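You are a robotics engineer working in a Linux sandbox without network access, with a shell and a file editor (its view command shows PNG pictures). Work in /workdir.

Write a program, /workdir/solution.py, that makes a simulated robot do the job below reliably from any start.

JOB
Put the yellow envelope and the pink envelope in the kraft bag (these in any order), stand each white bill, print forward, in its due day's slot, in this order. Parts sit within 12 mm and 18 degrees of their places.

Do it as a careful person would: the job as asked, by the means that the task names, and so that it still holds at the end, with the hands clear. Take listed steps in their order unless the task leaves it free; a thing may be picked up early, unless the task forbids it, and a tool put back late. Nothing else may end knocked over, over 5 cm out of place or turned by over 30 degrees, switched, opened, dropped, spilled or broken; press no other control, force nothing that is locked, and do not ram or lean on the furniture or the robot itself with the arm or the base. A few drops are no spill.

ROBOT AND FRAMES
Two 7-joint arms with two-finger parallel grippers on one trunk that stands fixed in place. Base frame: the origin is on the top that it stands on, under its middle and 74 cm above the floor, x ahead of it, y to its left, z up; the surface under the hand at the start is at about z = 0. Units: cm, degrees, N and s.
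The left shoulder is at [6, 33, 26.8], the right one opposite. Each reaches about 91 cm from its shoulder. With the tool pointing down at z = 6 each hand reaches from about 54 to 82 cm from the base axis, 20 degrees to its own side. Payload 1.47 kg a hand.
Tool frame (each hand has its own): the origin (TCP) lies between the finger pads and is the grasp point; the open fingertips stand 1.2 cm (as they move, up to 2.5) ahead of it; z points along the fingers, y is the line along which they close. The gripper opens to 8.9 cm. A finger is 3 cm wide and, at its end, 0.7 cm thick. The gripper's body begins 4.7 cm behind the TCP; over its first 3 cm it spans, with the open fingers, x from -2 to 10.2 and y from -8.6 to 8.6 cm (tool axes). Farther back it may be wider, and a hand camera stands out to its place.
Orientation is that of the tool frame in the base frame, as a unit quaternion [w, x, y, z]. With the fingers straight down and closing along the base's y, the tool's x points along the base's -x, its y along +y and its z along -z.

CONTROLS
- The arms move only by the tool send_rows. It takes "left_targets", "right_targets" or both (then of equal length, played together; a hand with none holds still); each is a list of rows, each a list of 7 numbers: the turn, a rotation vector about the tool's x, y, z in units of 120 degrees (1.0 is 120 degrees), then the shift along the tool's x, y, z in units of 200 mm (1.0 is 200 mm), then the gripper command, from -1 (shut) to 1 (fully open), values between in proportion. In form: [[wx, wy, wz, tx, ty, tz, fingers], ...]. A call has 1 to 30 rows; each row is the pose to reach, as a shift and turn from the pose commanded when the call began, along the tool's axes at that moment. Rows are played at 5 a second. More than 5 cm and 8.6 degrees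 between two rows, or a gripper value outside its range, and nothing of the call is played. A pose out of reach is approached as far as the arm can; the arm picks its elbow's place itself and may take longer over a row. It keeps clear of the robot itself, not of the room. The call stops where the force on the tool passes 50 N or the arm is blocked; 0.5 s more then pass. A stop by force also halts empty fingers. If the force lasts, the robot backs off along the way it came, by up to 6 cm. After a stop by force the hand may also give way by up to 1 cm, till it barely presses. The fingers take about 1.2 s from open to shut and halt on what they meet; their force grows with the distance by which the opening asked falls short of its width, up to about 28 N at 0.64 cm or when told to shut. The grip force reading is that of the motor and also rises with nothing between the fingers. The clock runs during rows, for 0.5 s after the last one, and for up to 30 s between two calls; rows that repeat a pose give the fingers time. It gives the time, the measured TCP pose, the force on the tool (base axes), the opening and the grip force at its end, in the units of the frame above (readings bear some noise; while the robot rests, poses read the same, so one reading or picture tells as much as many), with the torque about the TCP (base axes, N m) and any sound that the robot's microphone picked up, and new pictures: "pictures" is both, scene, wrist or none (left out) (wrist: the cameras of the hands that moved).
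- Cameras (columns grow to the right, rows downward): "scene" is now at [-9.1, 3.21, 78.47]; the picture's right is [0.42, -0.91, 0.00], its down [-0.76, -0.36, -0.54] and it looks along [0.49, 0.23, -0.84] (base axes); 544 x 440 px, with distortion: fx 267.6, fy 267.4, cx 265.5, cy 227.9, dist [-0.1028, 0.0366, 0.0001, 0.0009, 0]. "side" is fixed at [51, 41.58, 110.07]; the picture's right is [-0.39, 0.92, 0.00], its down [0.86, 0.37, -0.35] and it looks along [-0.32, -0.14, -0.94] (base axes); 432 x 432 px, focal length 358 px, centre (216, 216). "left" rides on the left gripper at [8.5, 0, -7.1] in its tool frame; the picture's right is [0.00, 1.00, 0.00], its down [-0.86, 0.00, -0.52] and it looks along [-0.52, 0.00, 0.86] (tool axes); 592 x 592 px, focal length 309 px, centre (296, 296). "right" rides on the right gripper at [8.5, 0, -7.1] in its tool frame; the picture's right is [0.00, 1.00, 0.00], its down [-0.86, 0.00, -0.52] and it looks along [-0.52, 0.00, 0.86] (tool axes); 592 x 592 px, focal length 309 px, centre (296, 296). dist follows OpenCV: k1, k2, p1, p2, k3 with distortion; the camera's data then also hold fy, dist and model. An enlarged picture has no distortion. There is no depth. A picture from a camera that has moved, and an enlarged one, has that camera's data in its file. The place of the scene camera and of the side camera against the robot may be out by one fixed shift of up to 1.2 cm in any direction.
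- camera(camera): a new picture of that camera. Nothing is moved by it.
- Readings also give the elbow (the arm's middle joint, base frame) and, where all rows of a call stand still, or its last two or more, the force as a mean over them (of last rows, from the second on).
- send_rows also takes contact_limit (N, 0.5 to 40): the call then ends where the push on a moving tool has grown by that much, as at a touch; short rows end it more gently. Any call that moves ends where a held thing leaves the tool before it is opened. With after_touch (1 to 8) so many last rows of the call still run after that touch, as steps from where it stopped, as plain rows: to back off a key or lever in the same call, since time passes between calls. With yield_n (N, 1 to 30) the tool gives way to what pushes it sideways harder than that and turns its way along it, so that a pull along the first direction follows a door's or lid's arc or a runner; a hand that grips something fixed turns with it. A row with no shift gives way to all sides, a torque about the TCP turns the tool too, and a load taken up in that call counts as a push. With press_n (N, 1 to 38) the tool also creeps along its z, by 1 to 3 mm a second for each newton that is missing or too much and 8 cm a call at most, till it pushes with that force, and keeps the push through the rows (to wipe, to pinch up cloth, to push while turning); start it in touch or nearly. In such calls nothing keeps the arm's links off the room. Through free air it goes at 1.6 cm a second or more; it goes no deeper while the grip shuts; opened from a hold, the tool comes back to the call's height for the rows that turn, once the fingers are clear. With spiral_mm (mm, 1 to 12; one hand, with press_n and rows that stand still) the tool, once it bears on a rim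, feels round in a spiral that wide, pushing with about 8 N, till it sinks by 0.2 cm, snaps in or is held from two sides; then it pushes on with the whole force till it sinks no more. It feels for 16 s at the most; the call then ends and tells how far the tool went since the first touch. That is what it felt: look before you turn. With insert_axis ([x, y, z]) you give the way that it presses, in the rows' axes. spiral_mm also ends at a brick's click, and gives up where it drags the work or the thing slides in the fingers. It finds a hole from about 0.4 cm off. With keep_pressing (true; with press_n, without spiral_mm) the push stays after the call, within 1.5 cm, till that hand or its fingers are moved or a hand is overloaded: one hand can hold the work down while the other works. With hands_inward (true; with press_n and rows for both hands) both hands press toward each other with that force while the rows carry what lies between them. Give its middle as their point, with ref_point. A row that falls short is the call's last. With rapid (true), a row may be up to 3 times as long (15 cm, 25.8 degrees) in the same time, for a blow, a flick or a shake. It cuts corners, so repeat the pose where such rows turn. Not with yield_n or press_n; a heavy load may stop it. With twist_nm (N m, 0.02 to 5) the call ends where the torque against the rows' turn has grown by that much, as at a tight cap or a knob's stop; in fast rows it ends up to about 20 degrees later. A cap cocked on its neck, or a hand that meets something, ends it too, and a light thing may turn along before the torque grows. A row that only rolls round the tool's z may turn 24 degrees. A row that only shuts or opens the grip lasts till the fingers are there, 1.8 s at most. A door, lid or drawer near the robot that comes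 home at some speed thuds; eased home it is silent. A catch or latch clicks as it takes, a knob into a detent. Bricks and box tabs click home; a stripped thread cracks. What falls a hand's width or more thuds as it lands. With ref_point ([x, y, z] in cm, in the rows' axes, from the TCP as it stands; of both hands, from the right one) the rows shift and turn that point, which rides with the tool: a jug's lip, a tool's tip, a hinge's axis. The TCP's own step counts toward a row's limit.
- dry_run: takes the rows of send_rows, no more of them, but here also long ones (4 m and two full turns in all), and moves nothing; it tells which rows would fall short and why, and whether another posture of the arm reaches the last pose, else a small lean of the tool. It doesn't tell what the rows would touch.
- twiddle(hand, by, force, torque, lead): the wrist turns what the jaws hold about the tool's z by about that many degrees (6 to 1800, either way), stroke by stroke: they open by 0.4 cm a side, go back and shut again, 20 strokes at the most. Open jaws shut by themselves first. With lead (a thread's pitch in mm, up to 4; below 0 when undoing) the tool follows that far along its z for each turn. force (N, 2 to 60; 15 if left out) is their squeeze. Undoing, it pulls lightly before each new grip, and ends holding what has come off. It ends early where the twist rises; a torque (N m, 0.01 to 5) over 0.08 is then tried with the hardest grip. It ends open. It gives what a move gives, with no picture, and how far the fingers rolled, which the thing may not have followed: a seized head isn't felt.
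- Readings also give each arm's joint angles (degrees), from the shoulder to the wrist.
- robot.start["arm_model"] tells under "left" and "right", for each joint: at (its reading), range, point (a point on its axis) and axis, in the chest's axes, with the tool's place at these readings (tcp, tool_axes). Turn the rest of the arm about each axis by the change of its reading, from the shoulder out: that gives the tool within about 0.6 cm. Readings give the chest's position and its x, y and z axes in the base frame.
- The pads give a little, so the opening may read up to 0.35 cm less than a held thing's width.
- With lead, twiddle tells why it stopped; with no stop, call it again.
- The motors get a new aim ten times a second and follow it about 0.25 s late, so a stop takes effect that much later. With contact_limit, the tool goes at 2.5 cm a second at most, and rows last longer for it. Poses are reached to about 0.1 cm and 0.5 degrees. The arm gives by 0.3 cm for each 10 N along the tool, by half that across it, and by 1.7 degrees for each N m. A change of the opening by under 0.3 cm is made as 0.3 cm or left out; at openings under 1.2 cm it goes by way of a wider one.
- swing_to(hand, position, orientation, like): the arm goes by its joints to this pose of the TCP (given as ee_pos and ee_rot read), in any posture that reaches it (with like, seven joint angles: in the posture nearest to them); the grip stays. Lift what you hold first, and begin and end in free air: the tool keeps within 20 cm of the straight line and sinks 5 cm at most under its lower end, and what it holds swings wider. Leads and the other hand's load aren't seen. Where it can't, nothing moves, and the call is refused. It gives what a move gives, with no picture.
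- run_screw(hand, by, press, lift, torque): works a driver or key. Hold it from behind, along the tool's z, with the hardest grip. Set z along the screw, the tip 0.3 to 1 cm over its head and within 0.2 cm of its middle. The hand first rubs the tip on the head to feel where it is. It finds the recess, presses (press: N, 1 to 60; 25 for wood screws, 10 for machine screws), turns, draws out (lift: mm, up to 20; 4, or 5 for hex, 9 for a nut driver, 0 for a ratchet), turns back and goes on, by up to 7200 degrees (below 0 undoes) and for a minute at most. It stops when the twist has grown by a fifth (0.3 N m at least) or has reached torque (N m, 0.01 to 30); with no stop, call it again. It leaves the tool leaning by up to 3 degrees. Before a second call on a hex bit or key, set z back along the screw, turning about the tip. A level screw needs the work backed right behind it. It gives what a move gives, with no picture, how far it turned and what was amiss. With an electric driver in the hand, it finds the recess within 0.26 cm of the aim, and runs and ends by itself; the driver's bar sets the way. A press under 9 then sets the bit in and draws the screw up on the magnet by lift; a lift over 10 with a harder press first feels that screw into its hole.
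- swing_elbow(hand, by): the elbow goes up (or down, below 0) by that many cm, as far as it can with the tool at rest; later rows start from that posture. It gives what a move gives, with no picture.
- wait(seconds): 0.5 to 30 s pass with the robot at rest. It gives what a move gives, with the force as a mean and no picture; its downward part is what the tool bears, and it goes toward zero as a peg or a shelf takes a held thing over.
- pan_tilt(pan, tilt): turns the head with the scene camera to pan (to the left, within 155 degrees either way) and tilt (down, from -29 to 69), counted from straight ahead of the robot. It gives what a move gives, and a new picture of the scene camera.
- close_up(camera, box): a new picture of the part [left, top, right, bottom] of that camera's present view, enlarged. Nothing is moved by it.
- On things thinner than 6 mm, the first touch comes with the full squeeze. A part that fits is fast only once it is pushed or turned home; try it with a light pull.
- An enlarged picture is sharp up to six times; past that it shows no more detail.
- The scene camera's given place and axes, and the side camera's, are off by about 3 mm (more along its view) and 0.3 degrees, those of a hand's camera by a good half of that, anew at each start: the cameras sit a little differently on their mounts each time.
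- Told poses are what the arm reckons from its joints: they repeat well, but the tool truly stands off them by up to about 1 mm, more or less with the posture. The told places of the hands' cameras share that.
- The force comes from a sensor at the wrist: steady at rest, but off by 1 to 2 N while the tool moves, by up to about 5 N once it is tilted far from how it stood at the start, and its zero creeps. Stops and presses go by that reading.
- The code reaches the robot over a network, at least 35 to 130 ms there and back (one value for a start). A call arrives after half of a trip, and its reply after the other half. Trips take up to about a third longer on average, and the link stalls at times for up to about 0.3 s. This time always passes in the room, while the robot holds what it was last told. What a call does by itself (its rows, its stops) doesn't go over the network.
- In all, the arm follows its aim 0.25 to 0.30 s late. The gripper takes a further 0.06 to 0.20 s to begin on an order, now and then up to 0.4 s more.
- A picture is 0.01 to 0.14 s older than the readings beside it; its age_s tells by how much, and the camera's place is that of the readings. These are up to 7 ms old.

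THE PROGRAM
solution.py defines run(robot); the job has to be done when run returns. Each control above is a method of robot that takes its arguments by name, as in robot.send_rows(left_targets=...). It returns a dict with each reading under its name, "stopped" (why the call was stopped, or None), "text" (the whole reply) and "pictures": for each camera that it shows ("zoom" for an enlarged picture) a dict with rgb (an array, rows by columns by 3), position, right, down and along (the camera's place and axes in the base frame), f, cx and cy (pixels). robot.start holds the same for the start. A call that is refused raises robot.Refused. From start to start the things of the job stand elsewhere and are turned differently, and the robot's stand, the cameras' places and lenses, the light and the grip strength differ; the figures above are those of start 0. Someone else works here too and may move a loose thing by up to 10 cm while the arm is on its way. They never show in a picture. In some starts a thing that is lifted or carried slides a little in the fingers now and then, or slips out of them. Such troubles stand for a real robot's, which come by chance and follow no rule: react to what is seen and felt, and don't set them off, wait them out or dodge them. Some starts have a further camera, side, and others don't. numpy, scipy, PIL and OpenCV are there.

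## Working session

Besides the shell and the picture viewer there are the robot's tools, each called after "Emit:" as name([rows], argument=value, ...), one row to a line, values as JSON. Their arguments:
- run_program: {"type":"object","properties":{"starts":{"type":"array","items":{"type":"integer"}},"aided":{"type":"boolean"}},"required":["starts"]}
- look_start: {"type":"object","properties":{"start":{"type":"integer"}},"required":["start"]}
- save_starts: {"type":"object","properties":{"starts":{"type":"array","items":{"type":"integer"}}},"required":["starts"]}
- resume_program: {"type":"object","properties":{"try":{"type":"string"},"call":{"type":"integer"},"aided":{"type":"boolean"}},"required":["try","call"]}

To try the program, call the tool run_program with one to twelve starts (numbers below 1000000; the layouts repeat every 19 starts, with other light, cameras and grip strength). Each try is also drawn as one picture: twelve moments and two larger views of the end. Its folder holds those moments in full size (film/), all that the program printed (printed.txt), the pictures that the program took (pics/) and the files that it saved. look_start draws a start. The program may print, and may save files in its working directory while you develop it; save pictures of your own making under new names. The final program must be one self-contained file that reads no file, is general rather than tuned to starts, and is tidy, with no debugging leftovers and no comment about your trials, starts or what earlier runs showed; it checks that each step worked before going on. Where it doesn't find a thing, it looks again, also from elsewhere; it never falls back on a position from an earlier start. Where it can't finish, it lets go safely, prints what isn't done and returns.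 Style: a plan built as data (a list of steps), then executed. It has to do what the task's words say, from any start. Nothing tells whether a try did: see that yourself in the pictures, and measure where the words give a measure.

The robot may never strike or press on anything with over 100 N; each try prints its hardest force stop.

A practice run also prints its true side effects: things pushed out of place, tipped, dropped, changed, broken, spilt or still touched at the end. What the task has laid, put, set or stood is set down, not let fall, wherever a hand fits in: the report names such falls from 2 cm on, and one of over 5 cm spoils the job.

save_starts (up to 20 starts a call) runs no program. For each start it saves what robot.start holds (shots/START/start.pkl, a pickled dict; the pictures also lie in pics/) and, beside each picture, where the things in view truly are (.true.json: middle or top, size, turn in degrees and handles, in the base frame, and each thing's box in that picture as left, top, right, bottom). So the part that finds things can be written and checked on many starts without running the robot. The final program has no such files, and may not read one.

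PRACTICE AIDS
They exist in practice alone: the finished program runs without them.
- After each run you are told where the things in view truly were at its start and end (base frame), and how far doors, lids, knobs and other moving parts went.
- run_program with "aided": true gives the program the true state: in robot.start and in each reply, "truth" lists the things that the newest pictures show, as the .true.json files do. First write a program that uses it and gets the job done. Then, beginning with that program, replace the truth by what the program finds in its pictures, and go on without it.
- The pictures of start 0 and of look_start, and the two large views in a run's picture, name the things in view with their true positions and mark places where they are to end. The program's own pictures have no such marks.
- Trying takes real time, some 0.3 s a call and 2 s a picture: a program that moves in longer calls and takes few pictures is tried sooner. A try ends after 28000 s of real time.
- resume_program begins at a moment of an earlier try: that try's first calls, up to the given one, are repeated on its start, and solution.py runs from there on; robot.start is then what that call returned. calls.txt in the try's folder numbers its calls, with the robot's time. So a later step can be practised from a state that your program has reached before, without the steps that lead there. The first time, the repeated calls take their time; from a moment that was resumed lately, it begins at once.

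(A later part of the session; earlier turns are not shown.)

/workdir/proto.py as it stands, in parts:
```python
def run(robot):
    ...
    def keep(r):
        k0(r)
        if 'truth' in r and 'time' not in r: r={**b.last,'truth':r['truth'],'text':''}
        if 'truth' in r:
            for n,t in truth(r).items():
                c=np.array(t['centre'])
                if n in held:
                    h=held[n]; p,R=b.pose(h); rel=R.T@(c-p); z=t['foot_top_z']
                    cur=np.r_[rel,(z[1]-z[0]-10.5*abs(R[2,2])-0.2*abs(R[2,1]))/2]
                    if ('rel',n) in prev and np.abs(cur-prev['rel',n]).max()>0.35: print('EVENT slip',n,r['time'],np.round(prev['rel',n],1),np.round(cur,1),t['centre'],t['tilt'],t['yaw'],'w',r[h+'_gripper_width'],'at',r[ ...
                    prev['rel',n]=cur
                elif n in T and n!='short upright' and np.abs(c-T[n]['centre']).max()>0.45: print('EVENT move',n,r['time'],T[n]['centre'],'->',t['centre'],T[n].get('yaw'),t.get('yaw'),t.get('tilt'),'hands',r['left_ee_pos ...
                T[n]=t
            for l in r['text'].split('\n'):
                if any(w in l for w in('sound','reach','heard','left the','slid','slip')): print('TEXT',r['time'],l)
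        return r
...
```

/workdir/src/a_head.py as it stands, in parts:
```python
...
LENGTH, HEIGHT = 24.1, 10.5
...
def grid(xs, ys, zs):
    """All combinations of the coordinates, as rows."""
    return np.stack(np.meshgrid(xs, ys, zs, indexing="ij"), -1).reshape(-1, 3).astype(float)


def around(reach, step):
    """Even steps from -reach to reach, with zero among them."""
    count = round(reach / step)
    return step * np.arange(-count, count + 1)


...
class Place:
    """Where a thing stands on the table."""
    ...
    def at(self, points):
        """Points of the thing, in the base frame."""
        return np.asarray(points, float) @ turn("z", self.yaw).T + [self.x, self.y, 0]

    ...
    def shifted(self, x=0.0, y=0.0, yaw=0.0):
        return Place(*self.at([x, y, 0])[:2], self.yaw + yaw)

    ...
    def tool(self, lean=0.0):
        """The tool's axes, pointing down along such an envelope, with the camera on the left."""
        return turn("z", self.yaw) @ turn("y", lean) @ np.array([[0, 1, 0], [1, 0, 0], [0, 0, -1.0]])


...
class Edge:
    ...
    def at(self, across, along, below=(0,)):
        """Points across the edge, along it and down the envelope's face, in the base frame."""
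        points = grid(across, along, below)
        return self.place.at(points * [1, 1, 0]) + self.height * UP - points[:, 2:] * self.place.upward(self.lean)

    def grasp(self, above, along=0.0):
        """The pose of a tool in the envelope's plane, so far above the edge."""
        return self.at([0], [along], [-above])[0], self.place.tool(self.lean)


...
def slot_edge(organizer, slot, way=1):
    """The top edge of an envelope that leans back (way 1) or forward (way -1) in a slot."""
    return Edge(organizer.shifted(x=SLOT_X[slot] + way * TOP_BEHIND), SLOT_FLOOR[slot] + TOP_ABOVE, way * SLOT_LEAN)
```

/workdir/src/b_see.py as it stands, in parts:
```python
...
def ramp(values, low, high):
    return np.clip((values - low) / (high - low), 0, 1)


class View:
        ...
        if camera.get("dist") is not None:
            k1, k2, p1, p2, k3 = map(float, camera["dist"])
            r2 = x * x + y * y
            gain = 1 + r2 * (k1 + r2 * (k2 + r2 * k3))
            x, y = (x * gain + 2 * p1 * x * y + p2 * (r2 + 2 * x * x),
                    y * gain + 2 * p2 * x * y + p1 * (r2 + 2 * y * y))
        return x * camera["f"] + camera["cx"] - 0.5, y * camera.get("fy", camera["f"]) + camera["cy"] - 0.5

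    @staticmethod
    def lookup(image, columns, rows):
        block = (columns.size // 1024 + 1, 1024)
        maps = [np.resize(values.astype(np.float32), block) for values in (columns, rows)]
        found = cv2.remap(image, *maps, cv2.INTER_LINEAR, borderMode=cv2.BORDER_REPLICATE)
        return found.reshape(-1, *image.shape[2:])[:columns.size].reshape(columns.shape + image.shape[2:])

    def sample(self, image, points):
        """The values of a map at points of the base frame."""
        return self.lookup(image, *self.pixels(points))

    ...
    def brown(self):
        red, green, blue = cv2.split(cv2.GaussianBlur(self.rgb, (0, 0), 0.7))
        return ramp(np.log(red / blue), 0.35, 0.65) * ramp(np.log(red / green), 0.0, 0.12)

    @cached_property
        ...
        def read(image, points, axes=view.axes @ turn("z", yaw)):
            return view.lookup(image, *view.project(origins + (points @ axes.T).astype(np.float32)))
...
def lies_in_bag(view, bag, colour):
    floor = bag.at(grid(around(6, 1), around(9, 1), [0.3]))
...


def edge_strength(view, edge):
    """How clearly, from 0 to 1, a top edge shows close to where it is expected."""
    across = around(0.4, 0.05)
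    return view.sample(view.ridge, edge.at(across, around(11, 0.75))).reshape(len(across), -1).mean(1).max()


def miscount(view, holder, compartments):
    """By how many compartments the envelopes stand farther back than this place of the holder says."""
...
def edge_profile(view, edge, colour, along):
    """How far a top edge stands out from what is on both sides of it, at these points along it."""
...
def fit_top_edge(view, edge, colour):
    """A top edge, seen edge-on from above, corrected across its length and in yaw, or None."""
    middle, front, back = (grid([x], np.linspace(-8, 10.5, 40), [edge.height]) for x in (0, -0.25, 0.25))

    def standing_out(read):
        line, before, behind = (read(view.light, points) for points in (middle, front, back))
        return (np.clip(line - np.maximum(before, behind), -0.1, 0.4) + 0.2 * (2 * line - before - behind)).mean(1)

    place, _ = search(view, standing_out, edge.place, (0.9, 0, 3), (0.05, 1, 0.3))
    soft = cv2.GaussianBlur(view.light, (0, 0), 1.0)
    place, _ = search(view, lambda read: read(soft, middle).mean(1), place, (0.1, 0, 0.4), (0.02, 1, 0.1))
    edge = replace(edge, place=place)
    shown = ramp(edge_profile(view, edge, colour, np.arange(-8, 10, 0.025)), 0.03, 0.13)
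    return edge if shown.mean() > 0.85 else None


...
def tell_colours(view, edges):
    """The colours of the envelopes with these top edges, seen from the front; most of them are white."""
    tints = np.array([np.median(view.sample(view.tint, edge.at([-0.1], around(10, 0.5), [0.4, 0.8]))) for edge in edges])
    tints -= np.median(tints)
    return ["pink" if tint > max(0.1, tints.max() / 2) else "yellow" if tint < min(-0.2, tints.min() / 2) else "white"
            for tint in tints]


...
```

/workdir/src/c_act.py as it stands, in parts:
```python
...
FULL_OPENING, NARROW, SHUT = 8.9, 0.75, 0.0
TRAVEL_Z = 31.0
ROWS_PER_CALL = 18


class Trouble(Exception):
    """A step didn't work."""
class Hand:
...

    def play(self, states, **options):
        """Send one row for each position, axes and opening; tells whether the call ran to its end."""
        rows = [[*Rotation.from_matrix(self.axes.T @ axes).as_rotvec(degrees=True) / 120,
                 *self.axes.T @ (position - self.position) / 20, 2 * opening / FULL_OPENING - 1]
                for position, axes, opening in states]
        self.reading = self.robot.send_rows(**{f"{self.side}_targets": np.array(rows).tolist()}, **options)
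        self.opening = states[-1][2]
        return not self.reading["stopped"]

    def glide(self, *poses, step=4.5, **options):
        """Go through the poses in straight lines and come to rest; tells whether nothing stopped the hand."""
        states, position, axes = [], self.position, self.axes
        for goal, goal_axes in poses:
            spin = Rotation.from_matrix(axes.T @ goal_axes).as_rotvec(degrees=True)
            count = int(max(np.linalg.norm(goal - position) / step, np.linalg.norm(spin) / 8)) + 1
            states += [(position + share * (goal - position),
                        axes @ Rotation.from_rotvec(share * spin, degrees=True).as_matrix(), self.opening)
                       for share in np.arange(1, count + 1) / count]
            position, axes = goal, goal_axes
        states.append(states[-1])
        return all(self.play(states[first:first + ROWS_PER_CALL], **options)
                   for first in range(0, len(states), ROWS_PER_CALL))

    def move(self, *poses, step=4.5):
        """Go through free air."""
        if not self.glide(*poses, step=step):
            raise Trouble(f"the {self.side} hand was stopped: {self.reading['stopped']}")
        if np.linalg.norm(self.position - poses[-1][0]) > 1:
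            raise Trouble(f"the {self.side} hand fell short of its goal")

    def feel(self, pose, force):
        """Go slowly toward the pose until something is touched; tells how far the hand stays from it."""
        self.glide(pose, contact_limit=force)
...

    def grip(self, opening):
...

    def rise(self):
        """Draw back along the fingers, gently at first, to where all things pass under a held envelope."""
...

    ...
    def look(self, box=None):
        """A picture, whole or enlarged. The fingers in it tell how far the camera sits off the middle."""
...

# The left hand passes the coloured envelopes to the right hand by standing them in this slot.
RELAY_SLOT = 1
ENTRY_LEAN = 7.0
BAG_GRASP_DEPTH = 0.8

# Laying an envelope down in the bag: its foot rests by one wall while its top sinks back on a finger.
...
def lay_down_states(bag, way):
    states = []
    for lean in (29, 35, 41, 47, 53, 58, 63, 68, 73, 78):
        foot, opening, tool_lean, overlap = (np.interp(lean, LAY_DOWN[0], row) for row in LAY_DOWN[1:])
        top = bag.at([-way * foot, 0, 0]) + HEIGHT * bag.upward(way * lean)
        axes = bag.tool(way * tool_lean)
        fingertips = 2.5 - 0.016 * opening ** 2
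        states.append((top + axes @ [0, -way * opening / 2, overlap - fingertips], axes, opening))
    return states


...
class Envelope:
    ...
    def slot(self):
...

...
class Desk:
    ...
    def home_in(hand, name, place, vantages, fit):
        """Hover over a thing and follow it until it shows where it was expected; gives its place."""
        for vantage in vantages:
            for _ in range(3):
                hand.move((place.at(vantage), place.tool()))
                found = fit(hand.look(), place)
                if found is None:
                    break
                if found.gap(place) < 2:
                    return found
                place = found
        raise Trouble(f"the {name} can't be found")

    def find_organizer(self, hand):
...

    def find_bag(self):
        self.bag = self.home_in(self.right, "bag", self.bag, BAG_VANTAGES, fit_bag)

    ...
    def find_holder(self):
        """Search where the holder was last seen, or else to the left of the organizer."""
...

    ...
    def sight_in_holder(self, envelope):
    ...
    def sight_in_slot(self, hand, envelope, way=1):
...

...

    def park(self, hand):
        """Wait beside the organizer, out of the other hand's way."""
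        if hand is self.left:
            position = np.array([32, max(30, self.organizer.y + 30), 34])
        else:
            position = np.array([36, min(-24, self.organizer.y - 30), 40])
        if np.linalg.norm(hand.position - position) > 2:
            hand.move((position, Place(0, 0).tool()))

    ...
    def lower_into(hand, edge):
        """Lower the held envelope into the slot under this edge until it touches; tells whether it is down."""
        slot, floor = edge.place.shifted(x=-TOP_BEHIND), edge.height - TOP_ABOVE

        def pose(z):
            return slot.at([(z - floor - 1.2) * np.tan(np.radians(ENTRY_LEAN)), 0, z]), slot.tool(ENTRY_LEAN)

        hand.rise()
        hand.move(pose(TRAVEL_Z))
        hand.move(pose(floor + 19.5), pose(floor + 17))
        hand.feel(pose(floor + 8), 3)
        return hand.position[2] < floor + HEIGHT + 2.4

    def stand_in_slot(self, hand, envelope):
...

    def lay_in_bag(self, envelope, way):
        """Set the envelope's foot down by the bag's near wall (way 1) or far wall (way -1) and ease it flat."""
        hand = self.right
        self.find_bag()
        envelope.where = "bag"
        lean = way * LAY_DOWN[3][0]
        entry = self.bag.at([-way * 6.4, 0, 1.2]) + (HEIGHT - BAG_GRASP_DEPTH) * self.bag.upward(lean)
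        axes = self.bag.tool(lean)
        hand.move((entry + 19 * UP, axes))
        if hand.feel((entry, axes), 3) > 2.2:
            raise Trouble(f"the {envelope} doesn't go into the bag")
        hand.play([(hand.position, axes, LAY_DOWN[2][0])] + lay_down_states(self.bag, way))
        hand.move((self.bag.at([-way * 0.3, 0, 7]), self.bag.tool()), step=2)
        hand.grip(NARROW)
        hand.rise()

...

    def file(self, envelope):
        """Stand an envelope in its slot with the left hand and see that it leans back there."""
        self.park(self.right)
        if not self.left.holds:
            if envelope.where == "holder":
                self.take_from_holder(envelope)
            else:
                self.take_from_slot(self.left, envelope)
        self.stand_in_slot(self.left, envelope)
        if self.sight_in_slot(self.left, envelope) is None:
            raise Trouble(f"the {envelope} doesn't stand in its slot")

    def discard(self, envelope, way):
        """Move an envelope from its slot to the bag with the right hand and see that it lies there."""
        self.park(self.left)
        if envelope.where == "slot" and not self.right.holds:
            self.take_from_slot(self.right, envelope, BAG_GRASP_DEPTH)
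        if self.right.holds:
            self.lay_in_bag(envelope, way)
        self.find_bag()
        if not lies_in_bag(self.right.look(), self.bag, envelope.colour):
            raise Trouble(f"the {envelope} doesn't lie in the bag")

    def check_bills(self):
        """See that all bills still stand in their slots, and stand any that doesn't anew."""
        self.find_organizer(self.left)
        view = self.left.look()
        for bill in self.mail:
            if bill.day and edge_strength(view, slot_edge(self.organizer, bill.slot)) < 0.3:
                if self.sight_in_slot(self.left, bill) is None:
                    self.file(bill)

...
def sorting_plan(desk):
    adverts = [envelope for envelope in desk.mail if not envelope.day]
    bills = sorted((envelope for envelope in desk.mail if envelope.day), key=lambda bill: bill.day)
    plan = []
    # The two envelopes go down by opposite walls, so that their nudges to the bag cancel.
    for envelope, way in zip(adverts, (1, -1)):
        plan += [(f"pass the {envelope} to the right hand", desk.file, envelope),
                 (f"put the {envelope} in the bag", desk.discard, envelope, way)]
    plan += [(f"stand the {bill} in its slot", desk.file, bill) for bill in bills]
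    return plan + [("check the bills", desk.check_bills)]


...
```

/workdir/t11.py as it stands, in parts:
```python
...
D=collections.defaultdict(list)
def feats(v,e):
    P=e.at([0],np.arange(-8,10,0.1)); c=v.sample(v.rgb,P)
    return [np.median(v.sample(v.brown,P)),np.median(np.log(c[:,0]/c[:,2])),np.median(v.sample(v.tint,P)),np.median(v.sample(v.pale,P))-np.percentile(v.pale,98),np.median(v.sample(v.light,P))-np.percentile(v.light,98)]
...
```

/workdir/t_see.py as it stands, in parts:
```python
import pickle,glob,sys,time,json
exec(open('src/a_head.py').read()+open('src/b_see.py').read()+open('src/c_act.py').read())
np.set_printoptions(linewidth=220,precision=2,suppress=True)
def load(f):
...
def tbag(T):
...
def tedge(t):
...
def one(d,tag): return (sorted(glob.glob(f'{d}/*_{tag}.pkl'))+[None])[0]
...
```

```bash
cd /workdir && sed -i "s|^def feats(v,e):|def feats(v,e):\n    if e is None: print('NONE',f); return [np.nan]*5|" t11.py && python t11.py 2>&1 | tail -20; python t10.py | grep -v ghost | head -24
```

```text
/workdir/t11.py:24: RuntimeWarning: All-NaN slice encountered
  for k,L in D.items(): L=np.array(L); print(k.ljust(14),len(L),np.isfinite(L[:,0]).sum(),np.nanmin(L,0),np.nanmax(L,0))
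NONE runs/012_start23/023_stood_pink.pkl
holder yellow  16 16 [ 0.07  0.48 -0.54 -0.78 -0.19] [ 1.    0.72 -0.43 -0.26  0.2 ]
relay yellow   16 16 [ 0.    0.33 -0.59 -0.82 -0.29] [ 0.96  0.72 -0.35 -0.33  0.  ]
holder pink    16 16 [ 0.    0.1   0.23 -0.38 -0.27] [0.   0.33 0.36 0.04 0.12]
holder ghost   160 0 [nan nan nan nan nan] [nan nan nan nan nan]
relay pink     16 16 [ 0.    0.    0.09 -0.33 -0.22] [ 0.    0.28  0.35 -0.01 -0.01]
holder white   144 144 [ 0.   -0.05 -0.03 -0.25 -0.25] [0.   0.17 0.07 0.34 0.33]
stood yellow   16 16 [ 0.05  0.49 -0.62 -0.99 -0.21] [ 1.    0.87 -0.5  -0.41  0.  ]
ghost          64 64 [ 0.26  0.44 -0.15 -1.19 -0.76] [ 1.    0.7  -0.02 -0.71 -0.31]
stood pink     16 15 [ 0.    0.13  0.2  -0.43 -0.31] [ 0.    0.33  0.37 -0.09 -0.07]
stood white    48 48 [ 0.   -0.05 -0.02 -0.22 -0.18] [0.   0.13 0.05 0.1  0.05]
_start0 [-2.8  0.   6. ] [-0.8  0.5  0. ] [0.29 0.59 0.33] ypwwwwwwwww True 0.92 0.023 1.1
start16 [-0.8 -1.   0. ] [-0.8 -0.5  0. ] [ 0.24  0.52 -0.16] ypwwwwwwwww True 0.86 0.022 1.0
_start5 [0.2 0.  0. ] [0.2 0.5 0. ] [ 0.15 -0.35 -0.4 ] ypwwwwwwwww True 0.89 0.02 1.1
_start6 [0.2 0.  0. ] [0.2 0.5 0. ] [ 0.16 -0.21 -0.22] ypwwwwwwwww True 0.92 0.026 1.1
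   runs/008_start6/054_hover_gas .pkl 0 True False
start20 [0.2 1.  0. ] [0.2 0.5 0. ] [-0.25 -0.33 -0.44] ypwwwwwwwww True 0.89 0.02 1.1
start21 [1.2 0.  0. ] [0.2 0.5 0. ] [-0.14 -0.01 -0.27] ypwwwwwwwww True 0.91 0.022 1.1
start22 [0.2 0.  0. ] [-0.8 -0.5  0. ] [-0.17  0.27  0.27] ypwwwwwwwww True 0.93 0.024 1.1
start23 [-0.8  1.   0. ] [-0.8  0.5  0. ] [ 0.15  0.15 -0.27] ypwwwwwwwww True 0.86 0.019 1.1
stood none runs/012_start23/023_stood_pink.pkl
start26 [-0.8  0.   0. ] [-0.8 -0.5  0. ] [ 0.06 -0.61  0.18] ypwwwwwwwww True 0.88 0.013 1.1
start27 [0.2 1.  0. ] [0.2 1.5 0. ] [0.02 0.15 0.4 ] ypwwwwwwwww True 0.88 0.02 1.1
start28 [-0.8  1.   0. ] [0.2 1.5 0. ] [ 0.01 -0.37 -0.33] ypwwwwwwwww True 0.9 0.023 1.0
start29 [0.2 0.  0. ] [-0.8  0.5  0. ] [-0.01  0.15 -0.44] ypwwwwwwwww True 0.89 0.022 1.1
start31 [-0.8  0.   0. ] [0.2 0.5 0. ] [-0.12 -0.11  0.18] ypwwwwwwwww True 0.88 0.016 1.1
start32 [1.2 0.  0. ] [0.2 0.5 0. ] [-0.08  0.16 -0.04] ypwwwwwwwww True 0.85 0.022 1.2
start33 [0.2 1.  0. ] [0.2 0.5 0. ] [ 0.07 -0.51  0.2 ] ypwwwwwwwww True 0.93 0.027 1.0
start34 [0.2 0.  0. ] [-0.8 -0.5  0. ] [-0.25  0.52  0.22] ypwwwwwwwww True 0.92 0.026 1.2
   runs/012_start34/049_hover_gym .pkl 0 True False
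174 [ 0.03  0.04 -0.02] [0.15 0.19 0.21] [0.32 0.44 0.44]
```

```bash
cd /workdir && python - <<'EOF'
s=open('src/b_see.py').read()
s=s.replace("""        return ramp(np.log(red / blue), 0.35, 0.65) * ramp(np.log(red / green), 0.0, 0.12)
""","""        warm = ramp(np.log(red / blue), 0.35, 0.65) * ramp(np.log(red / green), 0.0, 0.12)
        return warm * ramp(self.tint, -0.35, -0.25)
""")
s=s.replace("""    edge = replace(edge, place=place)
    shown = ramp(edge_profile(view, edge, colour, np.arange(-8, 10, 0.025)), 0.03, 0.13)
    return edge if shown.mean() > 0.85 else None
""","""    edge, along = replace(edge, place=place), np.arange(-8, 10, 0.025)
    shown = ramp(edge_profile(view, edge, colour, along), 0.03, 0.13)
    wooden = np.median(view.sample(view.brown, edge.at([0], along))) > 0.15
    return edge if shown.mean() > 0.65 and not wooden else None
""")
s=s.replace("""    across = around(0.4, 0.05)
    return view.sample(view.ridge, edge.at(across, around(11, 0.75))).reshape(len(across), -1).mean(1).max()
""","""    across = around(0.4, 0.05)
    points = edge.at(across, around(11, 0.75))
    paper = view.sample(view.ridge, points) * ramp(view.sample(view.brown, points), 0.5, 0.1)
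    return paper.reshape(len(across), -1).mean(1).max()
""")
s=s.replace("""    tints = np.array([np.median(view.sample(view.tint, edge.at([-0.1], around(10, 0.5), [0.4, 0.8]))) for edge in edges])
""","""    faces = np.array([edge.at([-0.1], around(10, 0.5), [0.4, 0.8]) for edge in edges])
    tints = np.median(view.sample(view.tint, faces), axis=1)
""")
open('src/b_see.py','w').write(s)
EOF
python t11.py 2>&1 | tail -12; python t10.py | grep -v "^.start\|^start"; python - <<'EOF'
import os; os.chdir('/workdir')
from t_see import *
v,r,T=load('runs/012_start23/023_stood_pink.pkl'); to=tbag(load(one('runs/012_start23','org0'))[2]).shifted(-7,32.5)
e=fit_top_edge(v,slot_edge(to,1),'pink'); print(e,tedge(T['pink envelope']),T['pink envelope'])
cv2.imwrite('my/a.png',cv2.resize(v.picture['rgb'][:400,196:396,::-1],None,fx=2.5,fy=2.5))
EOF
```

```text
/workdir/t11.py:24: RuntimeWarning: All-NaN slice encountered
  for k,L in D.items(): L=np.array(L); print(k.ljust(14),len(L),np.isfinite(L[:,0]).sum(),np.nanmin(L,0),np.nanmax(L,0))
holder yellow  16 16 [ 0.    0.48 -0.54 -0.78 -0.19] [ 0.    0.72 -0.43 -0.26  0.2 ]
relay yellow   16 16 [ 0.    0.33 -0.59 -0.82 -0.29] [ 0.    0.72 -0.35 -0.33  0.  ]
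holder pink    16 16 [ 0.    0.1   0.23 -0.38 -0.27] [0.   0.33 0.36 0.04 0.12]
holder ghost   160 1 [ 0.   -0.14  0.03 -1.09 -1.06] [ 0.   -0.14  0.03 -1.09 -1.06]
relay pink     16 16 [ 0.    0.    0.09 -0.33 -0.22] [ 0.    0.28  0.35 -0.01 -0.01]
holder white   144 144 [ 0.   -0.05 -0.03 -0.25 -0.25] [0.   0.17 0.07 0.34 0.33]
stood yellow   16 16 [ 0.    0.49 -0.62 -0.99 -0.21] [ 0.    0.87 -0.5  -0.41  0.  ]
ghost          64 0 [nan nan nan nan nan] [nan nan nan nan nan]
stood pink     16 16 [ 0.    0.13  0.2  -0.43 -0.31] [ 0.    0.33  0.37 -0.09 -0.07]
stood white    48 48 [ 0.   -0.05 -0.02 -0.22 -0.18] [0.   0.13 0.05 0.1  0.05]
   runs/008_start6/054_hover_gas .pkl 0 True False
   runs/012_start34/049_hover_gym .pkl 0 True False
174 [ 0.03  0.04 -0.02] [0.15 0.19 0.21] [0.32 0.44 0.44]
Edge(place=Place(x=np.float64(30.159999999999997), y=np.float64(5.0), yaw=np.float64(-0.1)), height=np.float64(12.059999999999999), lean=8.5) Place(x=np.float64(30.111652932751383), y=np.float64(5.0), yaw=0.0) {'name': 'pink envelope', 'centre': [29.2, 5.0, 6.9], 'size': [24.1, 0.2, 10.5], 'yaw': -90.0, 'tilt': 10, 'foot_top_z': [1.7, 12.1]}
```

```bash
cd /workdir && sed -i 's/shown.mean() > 0.65 and not wooden/shown.mean() > 0.75 and not wooden/' src/b_see.py && python t11.py 2>&1 | cut -c1-30 | tail -12; cat src/a_head.py src/b_see.py src/c_act.py > solution.py
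```

```text
/workdir/t11.py:24: RuntimeWar
  for k,L in D.items(): L=np.a
holder yellow  16 16 [ 0.    0
relay yellow   16 16 [ 0.    0
holder pink    16 16 [ 0.    0
holder ghost   160 0 [nan nan 
relay pink     16 16 [ 0.    0
holder white   144 144 [ 0.   
stood yellow   16 16 [ 0.    0
ghost          64 0 [nan nan n
stood pink     16 16 [ 0.    0
stood white    48 48 [ 0.   -0
```

Emit:
run_program(starts=[6,17,18,11], aided=false)

```text
start 6: the program ran to its end; ended at 343 s after 224 calls; force stops 0; side effects: none; picture: runs/013_start6/film.png
truly, at the start (base frame, cm): yellow envelope middle [26.1, 27.9, 6.4], turned -70.0 degrees; kraft bag middle [32.8, -37.5, 6.4]; pink envelope middle [28.3, 28.3, 6.8], turned -70.0 degrees; rent bill middle [36.4, 31.9, 8.4], turned -70.0 degrees; phone bill middle [42.6, 33.9, 9.6], turned -70.0 degrees; water bill middle [32.4, 29.9, 7.6], turned -70.0 degrees; dentist bill middle [46.7, 35.5, 10.4], turned -70.0 degrees; power bill middle [40.6, 33.1, 9.2], turned -70.0 degrees; gym bill middle [44.9, 34.1, 10.0], turned -70.0 degrees; gas bill middle [30.1, 29.7, 7.2], turned -70.0 degrees; insurance bill middle [38.7, 31.9, 8.8], turned -70.0 degrees; cable bill middle [34.4, 30.7, 8.0], turned -70.0 degrees; bill organizer middle [25.8, -5.0, 5.0], turned -90.0 degrees
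truly, at the end (base frame, cm): yellow envelope middle [31.1, -38.3, 0.1], turned -89.0 degrees; kraft bag middle [33.3, -37.5, 6.4]; pink envelope middle [34.9, -36.9, 0.3], turned -87.0 degrees; rent bill middle [16.8, -5.2, 6.4], turned -90.0 degrees; phone bill middle [19.2, -5.0, 6.9], turned -90.0 degrees; water bill middle [21.7, -5.0, 7.4], turned -90.0 degrees; dentist bill middle [24.0, -5.0, 7.9], turned -90.0 degrees; power bill middle [26.4, -5.0, 8.4], turned -90.0 degrees; gym bill middle [28.8, -5.0, 8.9], turned -90.0 degrees; gas bill middle [31.2, -5.0, 9.4], turned -90.0 degrees; insurance bill middle [33.7, -5.0, 9.9], turned -90.0 degrees; cable bill middle [36.0, -5.0, 10.4], turned -90.0 degrees; bill organizer middle [25.8, -5.0, 5.0], turned -90.0 degrees; letter holder middle [35.9, 31.3, 4.9], turned -70.0 degrees
Trying to put the pink envelope in the bag: the right hand was stopped: stopped in row 3 (right hand): the held thing left the tool; the commanded pose is now the measured one
The mail is sorted.

start 17: the program ran to its end; ended at 338 s after 224 calls; force stops 0; side effects: none; picture: runs/013_start17/film.png
truly, at the start (base frame, cm): yellow envelope middle [33.3, 28.9, 6.4], turned -85.0 degrees; kraft bag middle [37.8, -37.5, 6.4]; pink envelope middle [35.5, 28.8, 6.8], turned -85.0 degrees; rent bill middle [44.2, 30.2, 8.4], turned -85.0 degrees; phone bill middle [50.8, 30.7, 9.6], turned -85.0 degrees; water bill middle [39.9, 29.3, 7.6], turned -85.0 degrees; dentist bill middle [55.2, 31.2, 10.4], turned -85.0 degrees; power bill middle [48.6, 30.4, 9.2], turned -85.0 degrees; gym bill middle [53.0, 30.4, 10.0], turned -85.0 degrees; gas bill middle [37.6, 29.6, 7.2], turned -85.0 degrees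; insurance bill middle [46.5, 29.7, 8.8], turned -85.0 degrees; cable bill middle [42.1, 29.6, 8.0], turned -85.0 degrees; bill organizer middle [30.8, -5.0, 5.0], turned -90.0 degrees; letter holder middle [43.6, 29.8, 4.9], turned -85.0 degrees
truly, at the end (base frame, cm): yellow envelope middle [36.2, -37.2, 0.1], turned -90.0 degrees; kraft bag middle [38.4, -37.3, 6.4]; pink envelope middle [39.2, -37.4, 0.2], turned -89.0 degrees; rent bill middle [21.9, -5.0, 6.4], turned -90.0 degrees; phone bill middle [24.3, -4.9, 6.9], turned -90.0 degrees; water bill middle [26.7, -5.0, 7.4], turned -90.0 degrees; dentist bill middle [29.1, -5.0, 7.9], turned -90.0 degrees; power bill middle [31.5, -5.1, 8.4], turned -90.0 degrees; gym bill middle [33.8, -5.1, 8.9], turned -90.0 degrees; gas bill middle [36.3, -5.1, 9.4], turned -90.0 degrees; insurance bill middle [38.6, -5.1, 9.9], turned -90.0 degrees; cable bill middle [41.1, -5.0, 10.4], turned -90.0 degrees; bill organizer middle [30.8, -5.0, 5.0], turned -90.0 degrees; letter holder middle [43.6, 29.8, 4.9], turned -85.0 degrees
Trying to put the pink envelope in the bag: the right hand was stopped: stopped in row 3 (right hand): the held thing left the tool; the commanded pose is now the measured one
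The mail is sorted.

start 18: the program ran to its end; ended at 342 s after 226 calls; force stops 0; side effects: none; picture: runs/013_start18/film.png
truly, at the start (base frame, cm): yellow envelope middle [19.3, 30.9, 6.4], turned -87.0 degrees; kraft bag middle [32.8, -32.5, 6.4]; pink envelope middle [21.5, 30.8, 6.8], turned -87.0 degrees; rent bill middle [30.2, 31.9, 8.4], turned -87.0 degrees; phone bill middle [36.8, 32.1, 9.6], turned -87.0 degrees; water bill middle [25.9, 31.1, 7.6], turned -87.0 degrees; dentist bill middle [41.2, 32.5, 10.4], turned -87.0 degrees; power bill middle [34.6, 31.9, 9.2], turned -87.0 degrees; gym bill middle [39.1, 31.7, 10.0], turned -87.0 degrees; gas bill middle [23.6, 31.5, 7.2], turned -87.0 degrees; insurance bill middle [32.5, 31.3, 8.8], turned -87.0 degrees; cable bill middle [28.1, 31.3, 8.0], turned -87.0 degrees; bill organizer middle [25.8, 0.0, 5.0], turned -90.0 degrees; letter holder middle [29.6, 31.5, 4.9], turned -87.0 degrees
truly, at the end (base frame, cm): yellow envelope middle [30.0, -32.0, 0.1], turned -90.0 degrees; kraft bag middle [32.2, -32.2, 6.4]; pink envelope middle [33.9, -32.0, 0.3], turned -90.0 degrees; rent bill middle [16.8, 0.0, 6.4], turned -90.0 degrees; phone bill middle [19.2, -0.1, 6.9], turned -90.0 degrees; water bill middle [21.6, 0.0, 7.4], turned -90.0 degrees; dentist bill middle [24.0, 0.0, 7.9], turned -90.0 degrees; power bill middle [26.4, 0.0, 8.4], turned -90.0 degrees; gym bill middle [28.8, 0.0, 8.9], turned -90.0 degrees; gas bill middle [31.2, -0.2, 9.4], turned -90.0 degrees; insurance bill middle [33.6, -0.1, 9.9], turned -90.0 degrees; cable bill middle [36.0, -0.2, 10.4], turned -90.0 degrees; bill organizer middle [25.8, 0.0, 5.0], turned -90.0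 degrees; letter holder middle [29.7, 31.5, 4.9], turned -87.0 degrees
Trying to put the pink envelope in the bag: the right hand was stopped: stopped in row 3 (right hand): the held thing left the tool; the commanded pose is now the measured one
The mail is sorted.

start 11: the program ran to its end; ended at 46 s after 34 calls; force stops 0; side effects: none; picture: runs/013_start11/film.png
truly, at the start (base frame, cm): yellow envelope middle [15.5, 59.6, 6.4], turned -96.0 degrees; kraft bag middle [42.8, -7.5, 6.4]; pink envelope middle [17.7, 59.1, 6.8], turned -96.0 degrees; rent bill middle [26.5, 58.8, 8.4], turned -96.0 degrees; phone bill middle [33.0, 58.0, 9.6], turned -96.0 degrees; water bill middle [22.1, 58.8, 7.6], turned -96.0 degrees; dentist bill middle [37.4, 57.7, 10.4], turned -96.0 degrees; power bill middle [30.8, 58.2, 9.2], turned -96.0 degrees; gym bill middle [35.2, 57.3, 10.0], turned -96.0 degrees; gas bill middle [19.9, 59.6, 7.2], turned -96.0 degrees; insurance bill middle [28.6, 57.9, 8.8], turned -96.0 degrees; cable bill middle [24.3, 58.7, 8.0], turned -96.0 degrees; letter holder middle [25.8, 58.6, 4.9], turned -96.0 degrees
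truly, at the end (base frame, cm): yellow envelope middle [29.2, 25.1, 6.9], turned -90.0 degrees; kraft bag middle [42.8, -7.5, 6.4]; pink envelope middle [17.7, 59.1, 6.8], turned -96.0 degrees; rent bill middle [26.5, 58.8, 8.4], turned -96.0 degrees; phone bill middle [33.0, 58.0, 9.6], turned -96.0 degrees; water bill middle [22.1, 58.8, 7.6], turned -96.0 degrees; dentist bill middle [37.4, 57.7, 10.4], turned -96.0 degrees; power bill middle [30.8, 58.2, 9.2], turned -96.0 degrees; gym bill middle [35.2, 57.3, 10.0], turned -96.0 degrees; gas bill middle [19.9, 59.5, 7.2], turned -96.0 degrees; insurance bill middle [28.6, 57.9, 8.8], turned -96.0 degrees; cable bill middle [24.3, 58.7, 8.0], turned -96.0 degrees; bill organizer middle [35.8, 25.0, 5.0], turned -90.0 degrees; letter holder middle [25.8, 58.6, 4.9], turned -96.0 degrees
Trying to put the yellow envelope in the bag: the right hand fell short of its goal
Trying to put the yellow envelope in the bag: the right hand fell short of its goal
Trying to put the yellow envelope in the bag: the right hand fell short of its goal
Not done: put the yellow envelope in the bag; pass the pink envelope to the right hand; put the pink envelope in the bag; stand the bill due on day 1 in its slot; stand the bill due on day 5 in its slot; stand the bill due on day 9 in its slot; stand the bill due on day 11 in its slot; stand the bill due on day 15 in its slot; stand the bill due on day 16 in its slot; stand the bill due on day 20 in its slot; stand the bill due on day 23 in its slot; stand the bill due on day 28 in its slot; check the bills
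```

```bash
cd /workdir && sed -n 60,90p runs/013_start6/calls.txt | cut -c1-260; echo; tail -8 runs/013_start11/calls.txt | cut -c1-400; cat kin.py; ls runs/013_start6/pics | head -60 | tr '\n' ' '
```

```text
60 87.0 s send_rows
61 88.8 s send_rows
62 92.3 s send_rows
63 93.7 s send_rows
64 95.7 s send_rows
65 96.7 s send_rows
66 96.8 s camera
67 99.2 s send_rows
68 101.8 s send_rows
69 101.9 s camera
70 103.3 s send_rows
71 103.3 s camera
72 105.0 s send_rows
73 107.5 s send_rows
74 108.7 s send_rows
75 110.7 s send_rows
76 112.9 s send_rows
77 113.0 s camera
78 114.7 s send_rows
79 123.1 s send_rows
80 126.5 s send_rows
81 127.3 s send_rows
82 129.5 s send_rows
83 130.9 s send_rows
84 131.0 s camera
85 131.1 s camera
86 132.4 s send_rows
87 133.8 s send_rows
88 133.8 s camera
89 135.3 s send_rows
90 137.5 s send_rows

27 36.1 s send_rows
28 38.1 s send_rows
29 39.1 s send_rows
30 39.1 s camera
31 41.4 s send_rows
32 44.6 s send_rows
33 45.4 s send_rows
34 46.2 s send_rows
class Arm:
    """Kinematics of one arm from the model that the robot gives."""
    def __init__(s,model,chest):
        s.at=np.array(model['at']); s.pt=np.array(model['point'])+chest; s.ax=np.array(model['axis']); s.ax/=np.linalg.norm(s.ax,axis=1)[:,None]
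        s.tcp=np.array(model['tcp'])+chest; s.R=Rot.from_matrix(np.array(model['tool_axes']).T).as_matrix(); s.lim=np.array(model['range'])
    def fk(s,q):
        R=np.eye(3); t=np.zeros(3); pts=[]; axs=[]
        for i in range(7):
            pts.append(R@s.pt[i]+t); axs.append(R@s.ax[i])
            Q=rot(s.ax[i],q[i]-s.at[i]); t=R@(s.pt[i]-Q@s.pt[i])+t; R=R@Q
        return R@s.tcp+t,R@s.R,np.array(pts),np.array(axs)
    def ik(s,p,R,q0,w=np.ones(7),it=60):
        q=np.array(q0,float)
        for _ in range(it):
            pp,RR,pts,axs=s.fk(q)
            e=np.r_[(p-pp)/30,Rot.from_matrix(R@RR.T).as_rotvec()]
            J=np.vstack([np.cross(axs,pp-pts).T/30,axs.T])*w
            dq=w*(J.T@np.linalg.solve(J@J.T+1e-3*np.eye(6),e)); dq*=min(1,0.3/max(1e-9,np.abs(dq).max()))
            q=np.clip(q+np.degrees(dq),s.lim[:,0]+3,s.lim[:,1]-3)
            if np.linalg.norm(e)<1e-4: break
        return q,np.linalg.norm(e)
000_left.json 000_left.png 000_right.json 000_right.png 000_scene.json 000_scene.png 000_side.json 000_side.png 006_scene.json 006_scene.png 008_left.json 008_left.png 010_left.json 010_left.png 013_left.json 013_left.png 014_zoom.json 014_zoom.png 015_zoom.json 015_zoom.png 016_zoom.json 016_zoom.png 019_left.json 019_left.png 027_left.json 027_left.png 036_left.json 036_left.png 040_right.json 040_right.png 042_right.json 042_right.png 050_right.json 050_right.png 060_right.json 060_right.png 061_right.json 061_right.png 065_left.json 065_left.png 072_left.json 072_left.png 081_left.json 081_left.png 085_right.json 085_right.png 087_right.json 087_right.png 094_right.json 094_right.png 104_right.json 104_right.png 105_right.json 105_right.png 108_left.json 108_left.png 115_left.json 115_left.png 124_left.json 124_left.png 
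```

View /workdir/runs/013_start11/film.png

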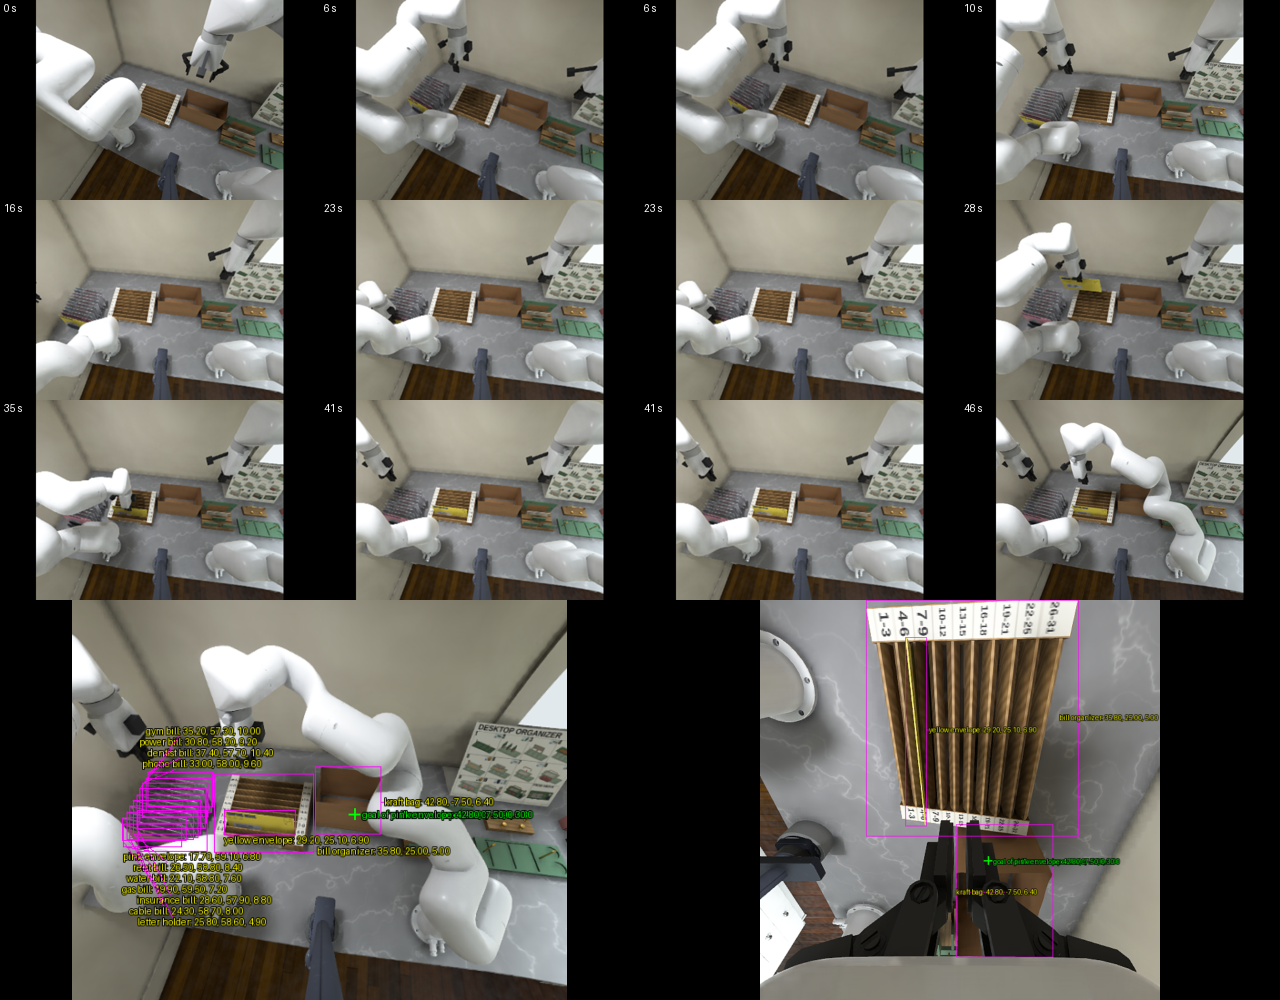

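```bash
cd /workdir && python - <<'EOF'
from t_see import *
v,r,T=load(one('runs/012_start22','read'))
w,x,y,z=r['left_ee_rot']; R=Rotation.from_quat([x,y,z,w]).as_matrix(); p=np.array(r['left_ee_pos'])
ys=np.arange(-4,4,0.01); zs=np.arange(-3,3,0.01)
P=p+grid([1.5],ys,zs)@R.T
im=v.sample(v.rgb,P).reshape(len(ys),len(zs),3).swapaxes(0,1)
im=(np.clip(im/255,0,1)**0.6*255).astype(np.uint8)[...,::-1].copy()
for a in range(-3,4):
    cv2.line(im,(400+100*a,0),(400+100*a,600),(0,255,255),1); cv2.line(im,(0,300+100*a),(800,300+100*a),(0,255,0) if a else (0,0,255),1)
cv2.imwrite('my/a.png',im)
EOF
grep -h "STOP" runs/012_*/printed.txt | sort | uniq -c
```

```text
    132 STOP stopped in row 2 (left hand): the force on the tool changed by as much as was asked; the commanded pose now lies on the row's line, as far along as the tool got
      1 STOP stopped in row 2 (right hand): the held thing left the tool; the commanded pose is now the measured one
```

View /workdir/my/a.png

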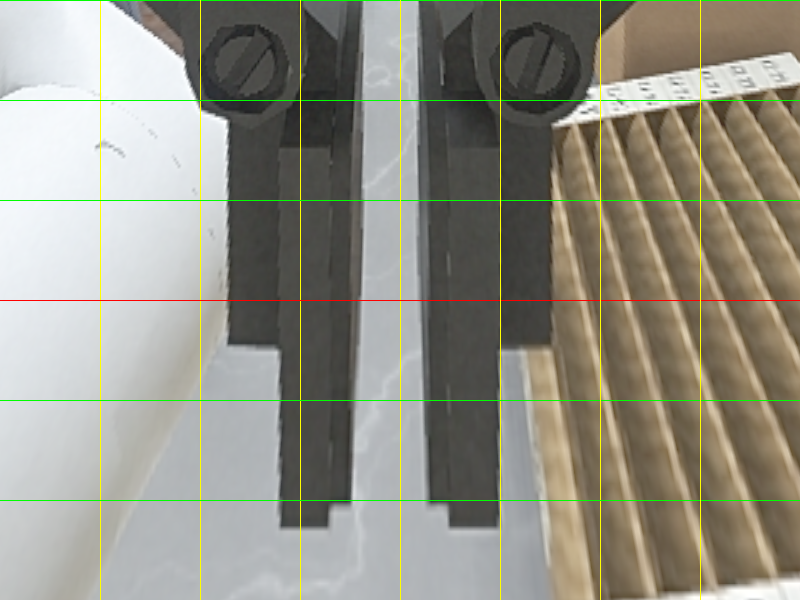

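```bash
cd /workdir && python - <<'EOF'
s=open('src/c_act.py').read()
def rep(a,b,n=1):
    global s
    assert s.count(a)==n,(a,s.count(a)); s=s.replace(a,b)
rep('''    def move(self, *poses, step=4.5):
        """Go through free air."""
        if not self.glide(*poses, step=step):
''','''    def move(self, *poses, slack=1.0):
        """Go through free air, to within slack of the last pose."""
        if not self.glide(*poses):
''')
rep("poses[-1][0]) > 1:","poses[-1][0]) > slack:")
rep("def glide(self, *poses, step=4.5, **options):","def glide(self, *poses, **options):")
rep("np.linalg.norm(goal - position) / step, np.linalg.norm(spin) / 8)) + 1","np.linalg.norm(goal - position) / ROW_SHIFT, np.linalg.norm(spin) / ROW_TURN)) + 1")
rep("ROWS_PER_CALL = 18\n","ROWS_PER_CALL, ROW_SHIFT, ROW_TURN = 18, 4.5, 8.0\nSHOULDERS = {\"left\": Place(6, 33), \"right\": Place(6, -33)}\n")
rep('''    def play(self, states''','''    def distance_to(self, place):
        return np.hypot(place.x - SHOULDERS[self.side].x, place.y - SHOULDERS[self.side].y)

    def play(self, states''')
rep('''# The left hand passes the coloured envelopes to the right hand by standing them in this slot.
RELAY_SLOT = 1
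ENTRY_LEAN = 7.0
BAG_GRASP_DEPTH = 0.8
''','''# Where the bag is far from the left hand, that hand passes envelopes to the right one by way of this slot.
RELAY_SLOT = 1

# How far below its top edge an envelope is held, and how it leans on its way into a slot.
GRASP_DEPTH, ENTRY_LEAN = 0.6, 7.0
''')
rep('''axes, opening))
    return states
''','''axes, opening))
    return states + [(bag.at([-way * 0.3, 0, z]), axes, opening) for z in (5, 7, 7)]
''')
rep("hand.move((place.at(vantage), place.tool()))","hand.move((place.at(vantage), place.tool()), slack=4)")
rep('''    def find_bag(self):
        self.bag = self.home_in(self.right, "bag"''','''    def find_bag(self, hand):
        self.bag = self.home_in(hand, "bag"''')
a=s.index('    def park(self, hand)'); b=s.index('    @staticmethod\n    def lower_into')
s=s[:a]+'''    def make_room(self, hand, place):
        """Have the other hand wait well to the side of where this one is going to work."""
        if hand is self.left:
            other, position = self.right, np.array([36, min(-24, place.y - 30), 40])
        else:
            other, position = self.left, np.array([32, max(30, place.y + 30), 34])
        if np.linalg.norm(other.position - position) > 3:
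            other.move((position, Place(0, 0).tool()))

    def take(self, hand, envelope):
        """Pinch an envelope by the middle of its top edge and lift it out of the holder or its slot."""
        hand.grip(NARROW)
        if envelope.where == "holder":
            edge = self.sight_in_holder(envelope)
            if edge is None:
                self.find_holder()
                edge = self.sight_in_holder(envelope)
        else:
            self.find_organizer(hand)
            edge = self.sight_in_slot(hand, envelope) or self.sight_in_slot(hand, envelope, way=-1)
        if edge is None:
            raise Trouble(f"the {envelope} isn't in the {envelope.where}")
        hand.move(edge.grasp(11), edge.grasp(3.5))
        if hand.feel(edge.grasp(-GRASP_DEPTH), 4) > 0.8:
            raise Trouble(f"the fingers met something above the {envelope}")
        self.last_taken = envelope
        hand.grip(SHUT)
        hand.rise()
        if not hand.holds:
            raise Trouble(f"the {envelope} isn't in the fingers")

'''+s[b:]
rep("return hand.position[2] < floor + HEIGHT + 2.4","return hand.position[2] < floor + HEIGHT - GRASP_DEPTH + 2.6")
rep("hand.feel(pose(floor + 8), 3)","hand.feel(pose(floor + 7.5), 3)")
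rep("hand.move(pose(floor + 19.5), pose(floor + 17))","hand.move(pose(floor + 19.5), pose(floor + 17))")
rep("def lay_in_bag(self, envelope, way):","def lay_in_bag(self, hand, envelope, way):")
rep('''        hand = self.right
        self.find_bag()
''','''        self.find_bag(hand)
''')
rep("BAG_GRASP_DEPTH) * self.bag","GRASP_DEPTH) * self.bag")
rep('''        hand.move((self.bag.at([-way * 0.3, 0, 7]), self.bag.tool()), step=2)
''','')
a=s.index('    def file(self, envelope)'); b=s.index('    def check_bills')
s=s[:a]+'''    def file(self, envelope):
        """Stand an envelope in its slot with the left hand and see that it leans back there."""
        self.make_room(self.left, self.organizer)
        if not self.left.holds:
            self.take(self.left, envelope)
        self.stand_in_slot(self.left, envelope)
        if self.sight_in_slot(self.left, envelope) is None:
            raise Trouble(f"the {envelope} doesn't stand in its slot")

    def discard(self, hand, envelope, way):
        """Lay an envelope in the bag and see that it lies there."""
        self.make_room(hand, self.bag if hand is self.left else self.organizer)
        if envelope.where != "bag" and not hand.holds:
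            self.take(hand, envelope)
        if hand.holds:
            self.lay_in_bag(hand, envelope, way)
        self.find_bag(hand)
        if not lies_in_bag(hand.look(), self.bag, envelope.colour):
            raise Trouble(f"the {envelope} doesn't lie in the bag")

'''+s[b:]
a=s.index('    plan = []\n'); b=s.index('    plan += [(f"stand the {bill}')
s=s[:a]+'''    hand = desk.left if desk.left.distance_to(desk.bag) < desk.right.distance_to(desk.organizer) else desk.right
    plan = []
    # The two envelopes go down by opposite walls, so that their nudges to the bag cancel.
    for envelope, way in zip(adverts, (1, -1)):
        if hand is desk.right:
            plan.append((f"pass the {envelope} to the right hand", desk.file, envelope))
        plan.append((f"put the {envelope} in the bag", desk.discard, hand, envelope, way))
'''+s[b:]
open('src/c_act.py','w').write(s)
EOF
cat > dev_log.py <<'EOF'


# ---- development only
def _wrap(cls, name, after):
    f = getattr(cls, name)
    def g(*a, **k):
        r = f(*a, **k); after(r, *a); return r
    setattr(cls, name, g)
_LOG = open("log.txt", "w")
def _log(*a): print(*a, file=_LOG, flush=True)
def _r(p): return None if p is None else np.round([p.x, p.y, p.yaw], 2).tolist() if isinstance(p, Place) else _r(p.place)
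_wrap(Hand, "play", lambda r, h, st: _log(h.reading["time"], h.side, len(st), h.reading[h.side + "_ee_pos"], "F", h.reading[h.side + "_wrist_force"], "w", h.reading[h.side + "_gripper_width"], "short %.2f" % np.linalg.norm(h.position - st[-1][0]), (h.reading["stopped"] or "")[:60], [l for l in h.reading["text"].split("\n") if "sound" in l or "heard" in l]))
for _n in ("fit_organizer", "fit_bag", "fit_holder", "fit_top_edge", "fit_left_end", "spot_bag", "spot_organizer"):
    def _mk(n, f):
        def g(*a, **k):
            r = f(*a, **k); _log("   ", n, _r(r)); return r
        return g
    globals()[_n] = _mk(_n, globals()[_n])
_attempt = attempt
def attempt(desk, d, *a):
    _log("STEP", d); return _attempt(desk, d, *a)
EOF
cat src/a_head.py src/b_see.py src/c_act.py dev_log.py > solution.py && python -c "import ast;ast.parse(open('solution.py').read())"; awk 'length>120' src/*.py
```

```text
(no output)
```

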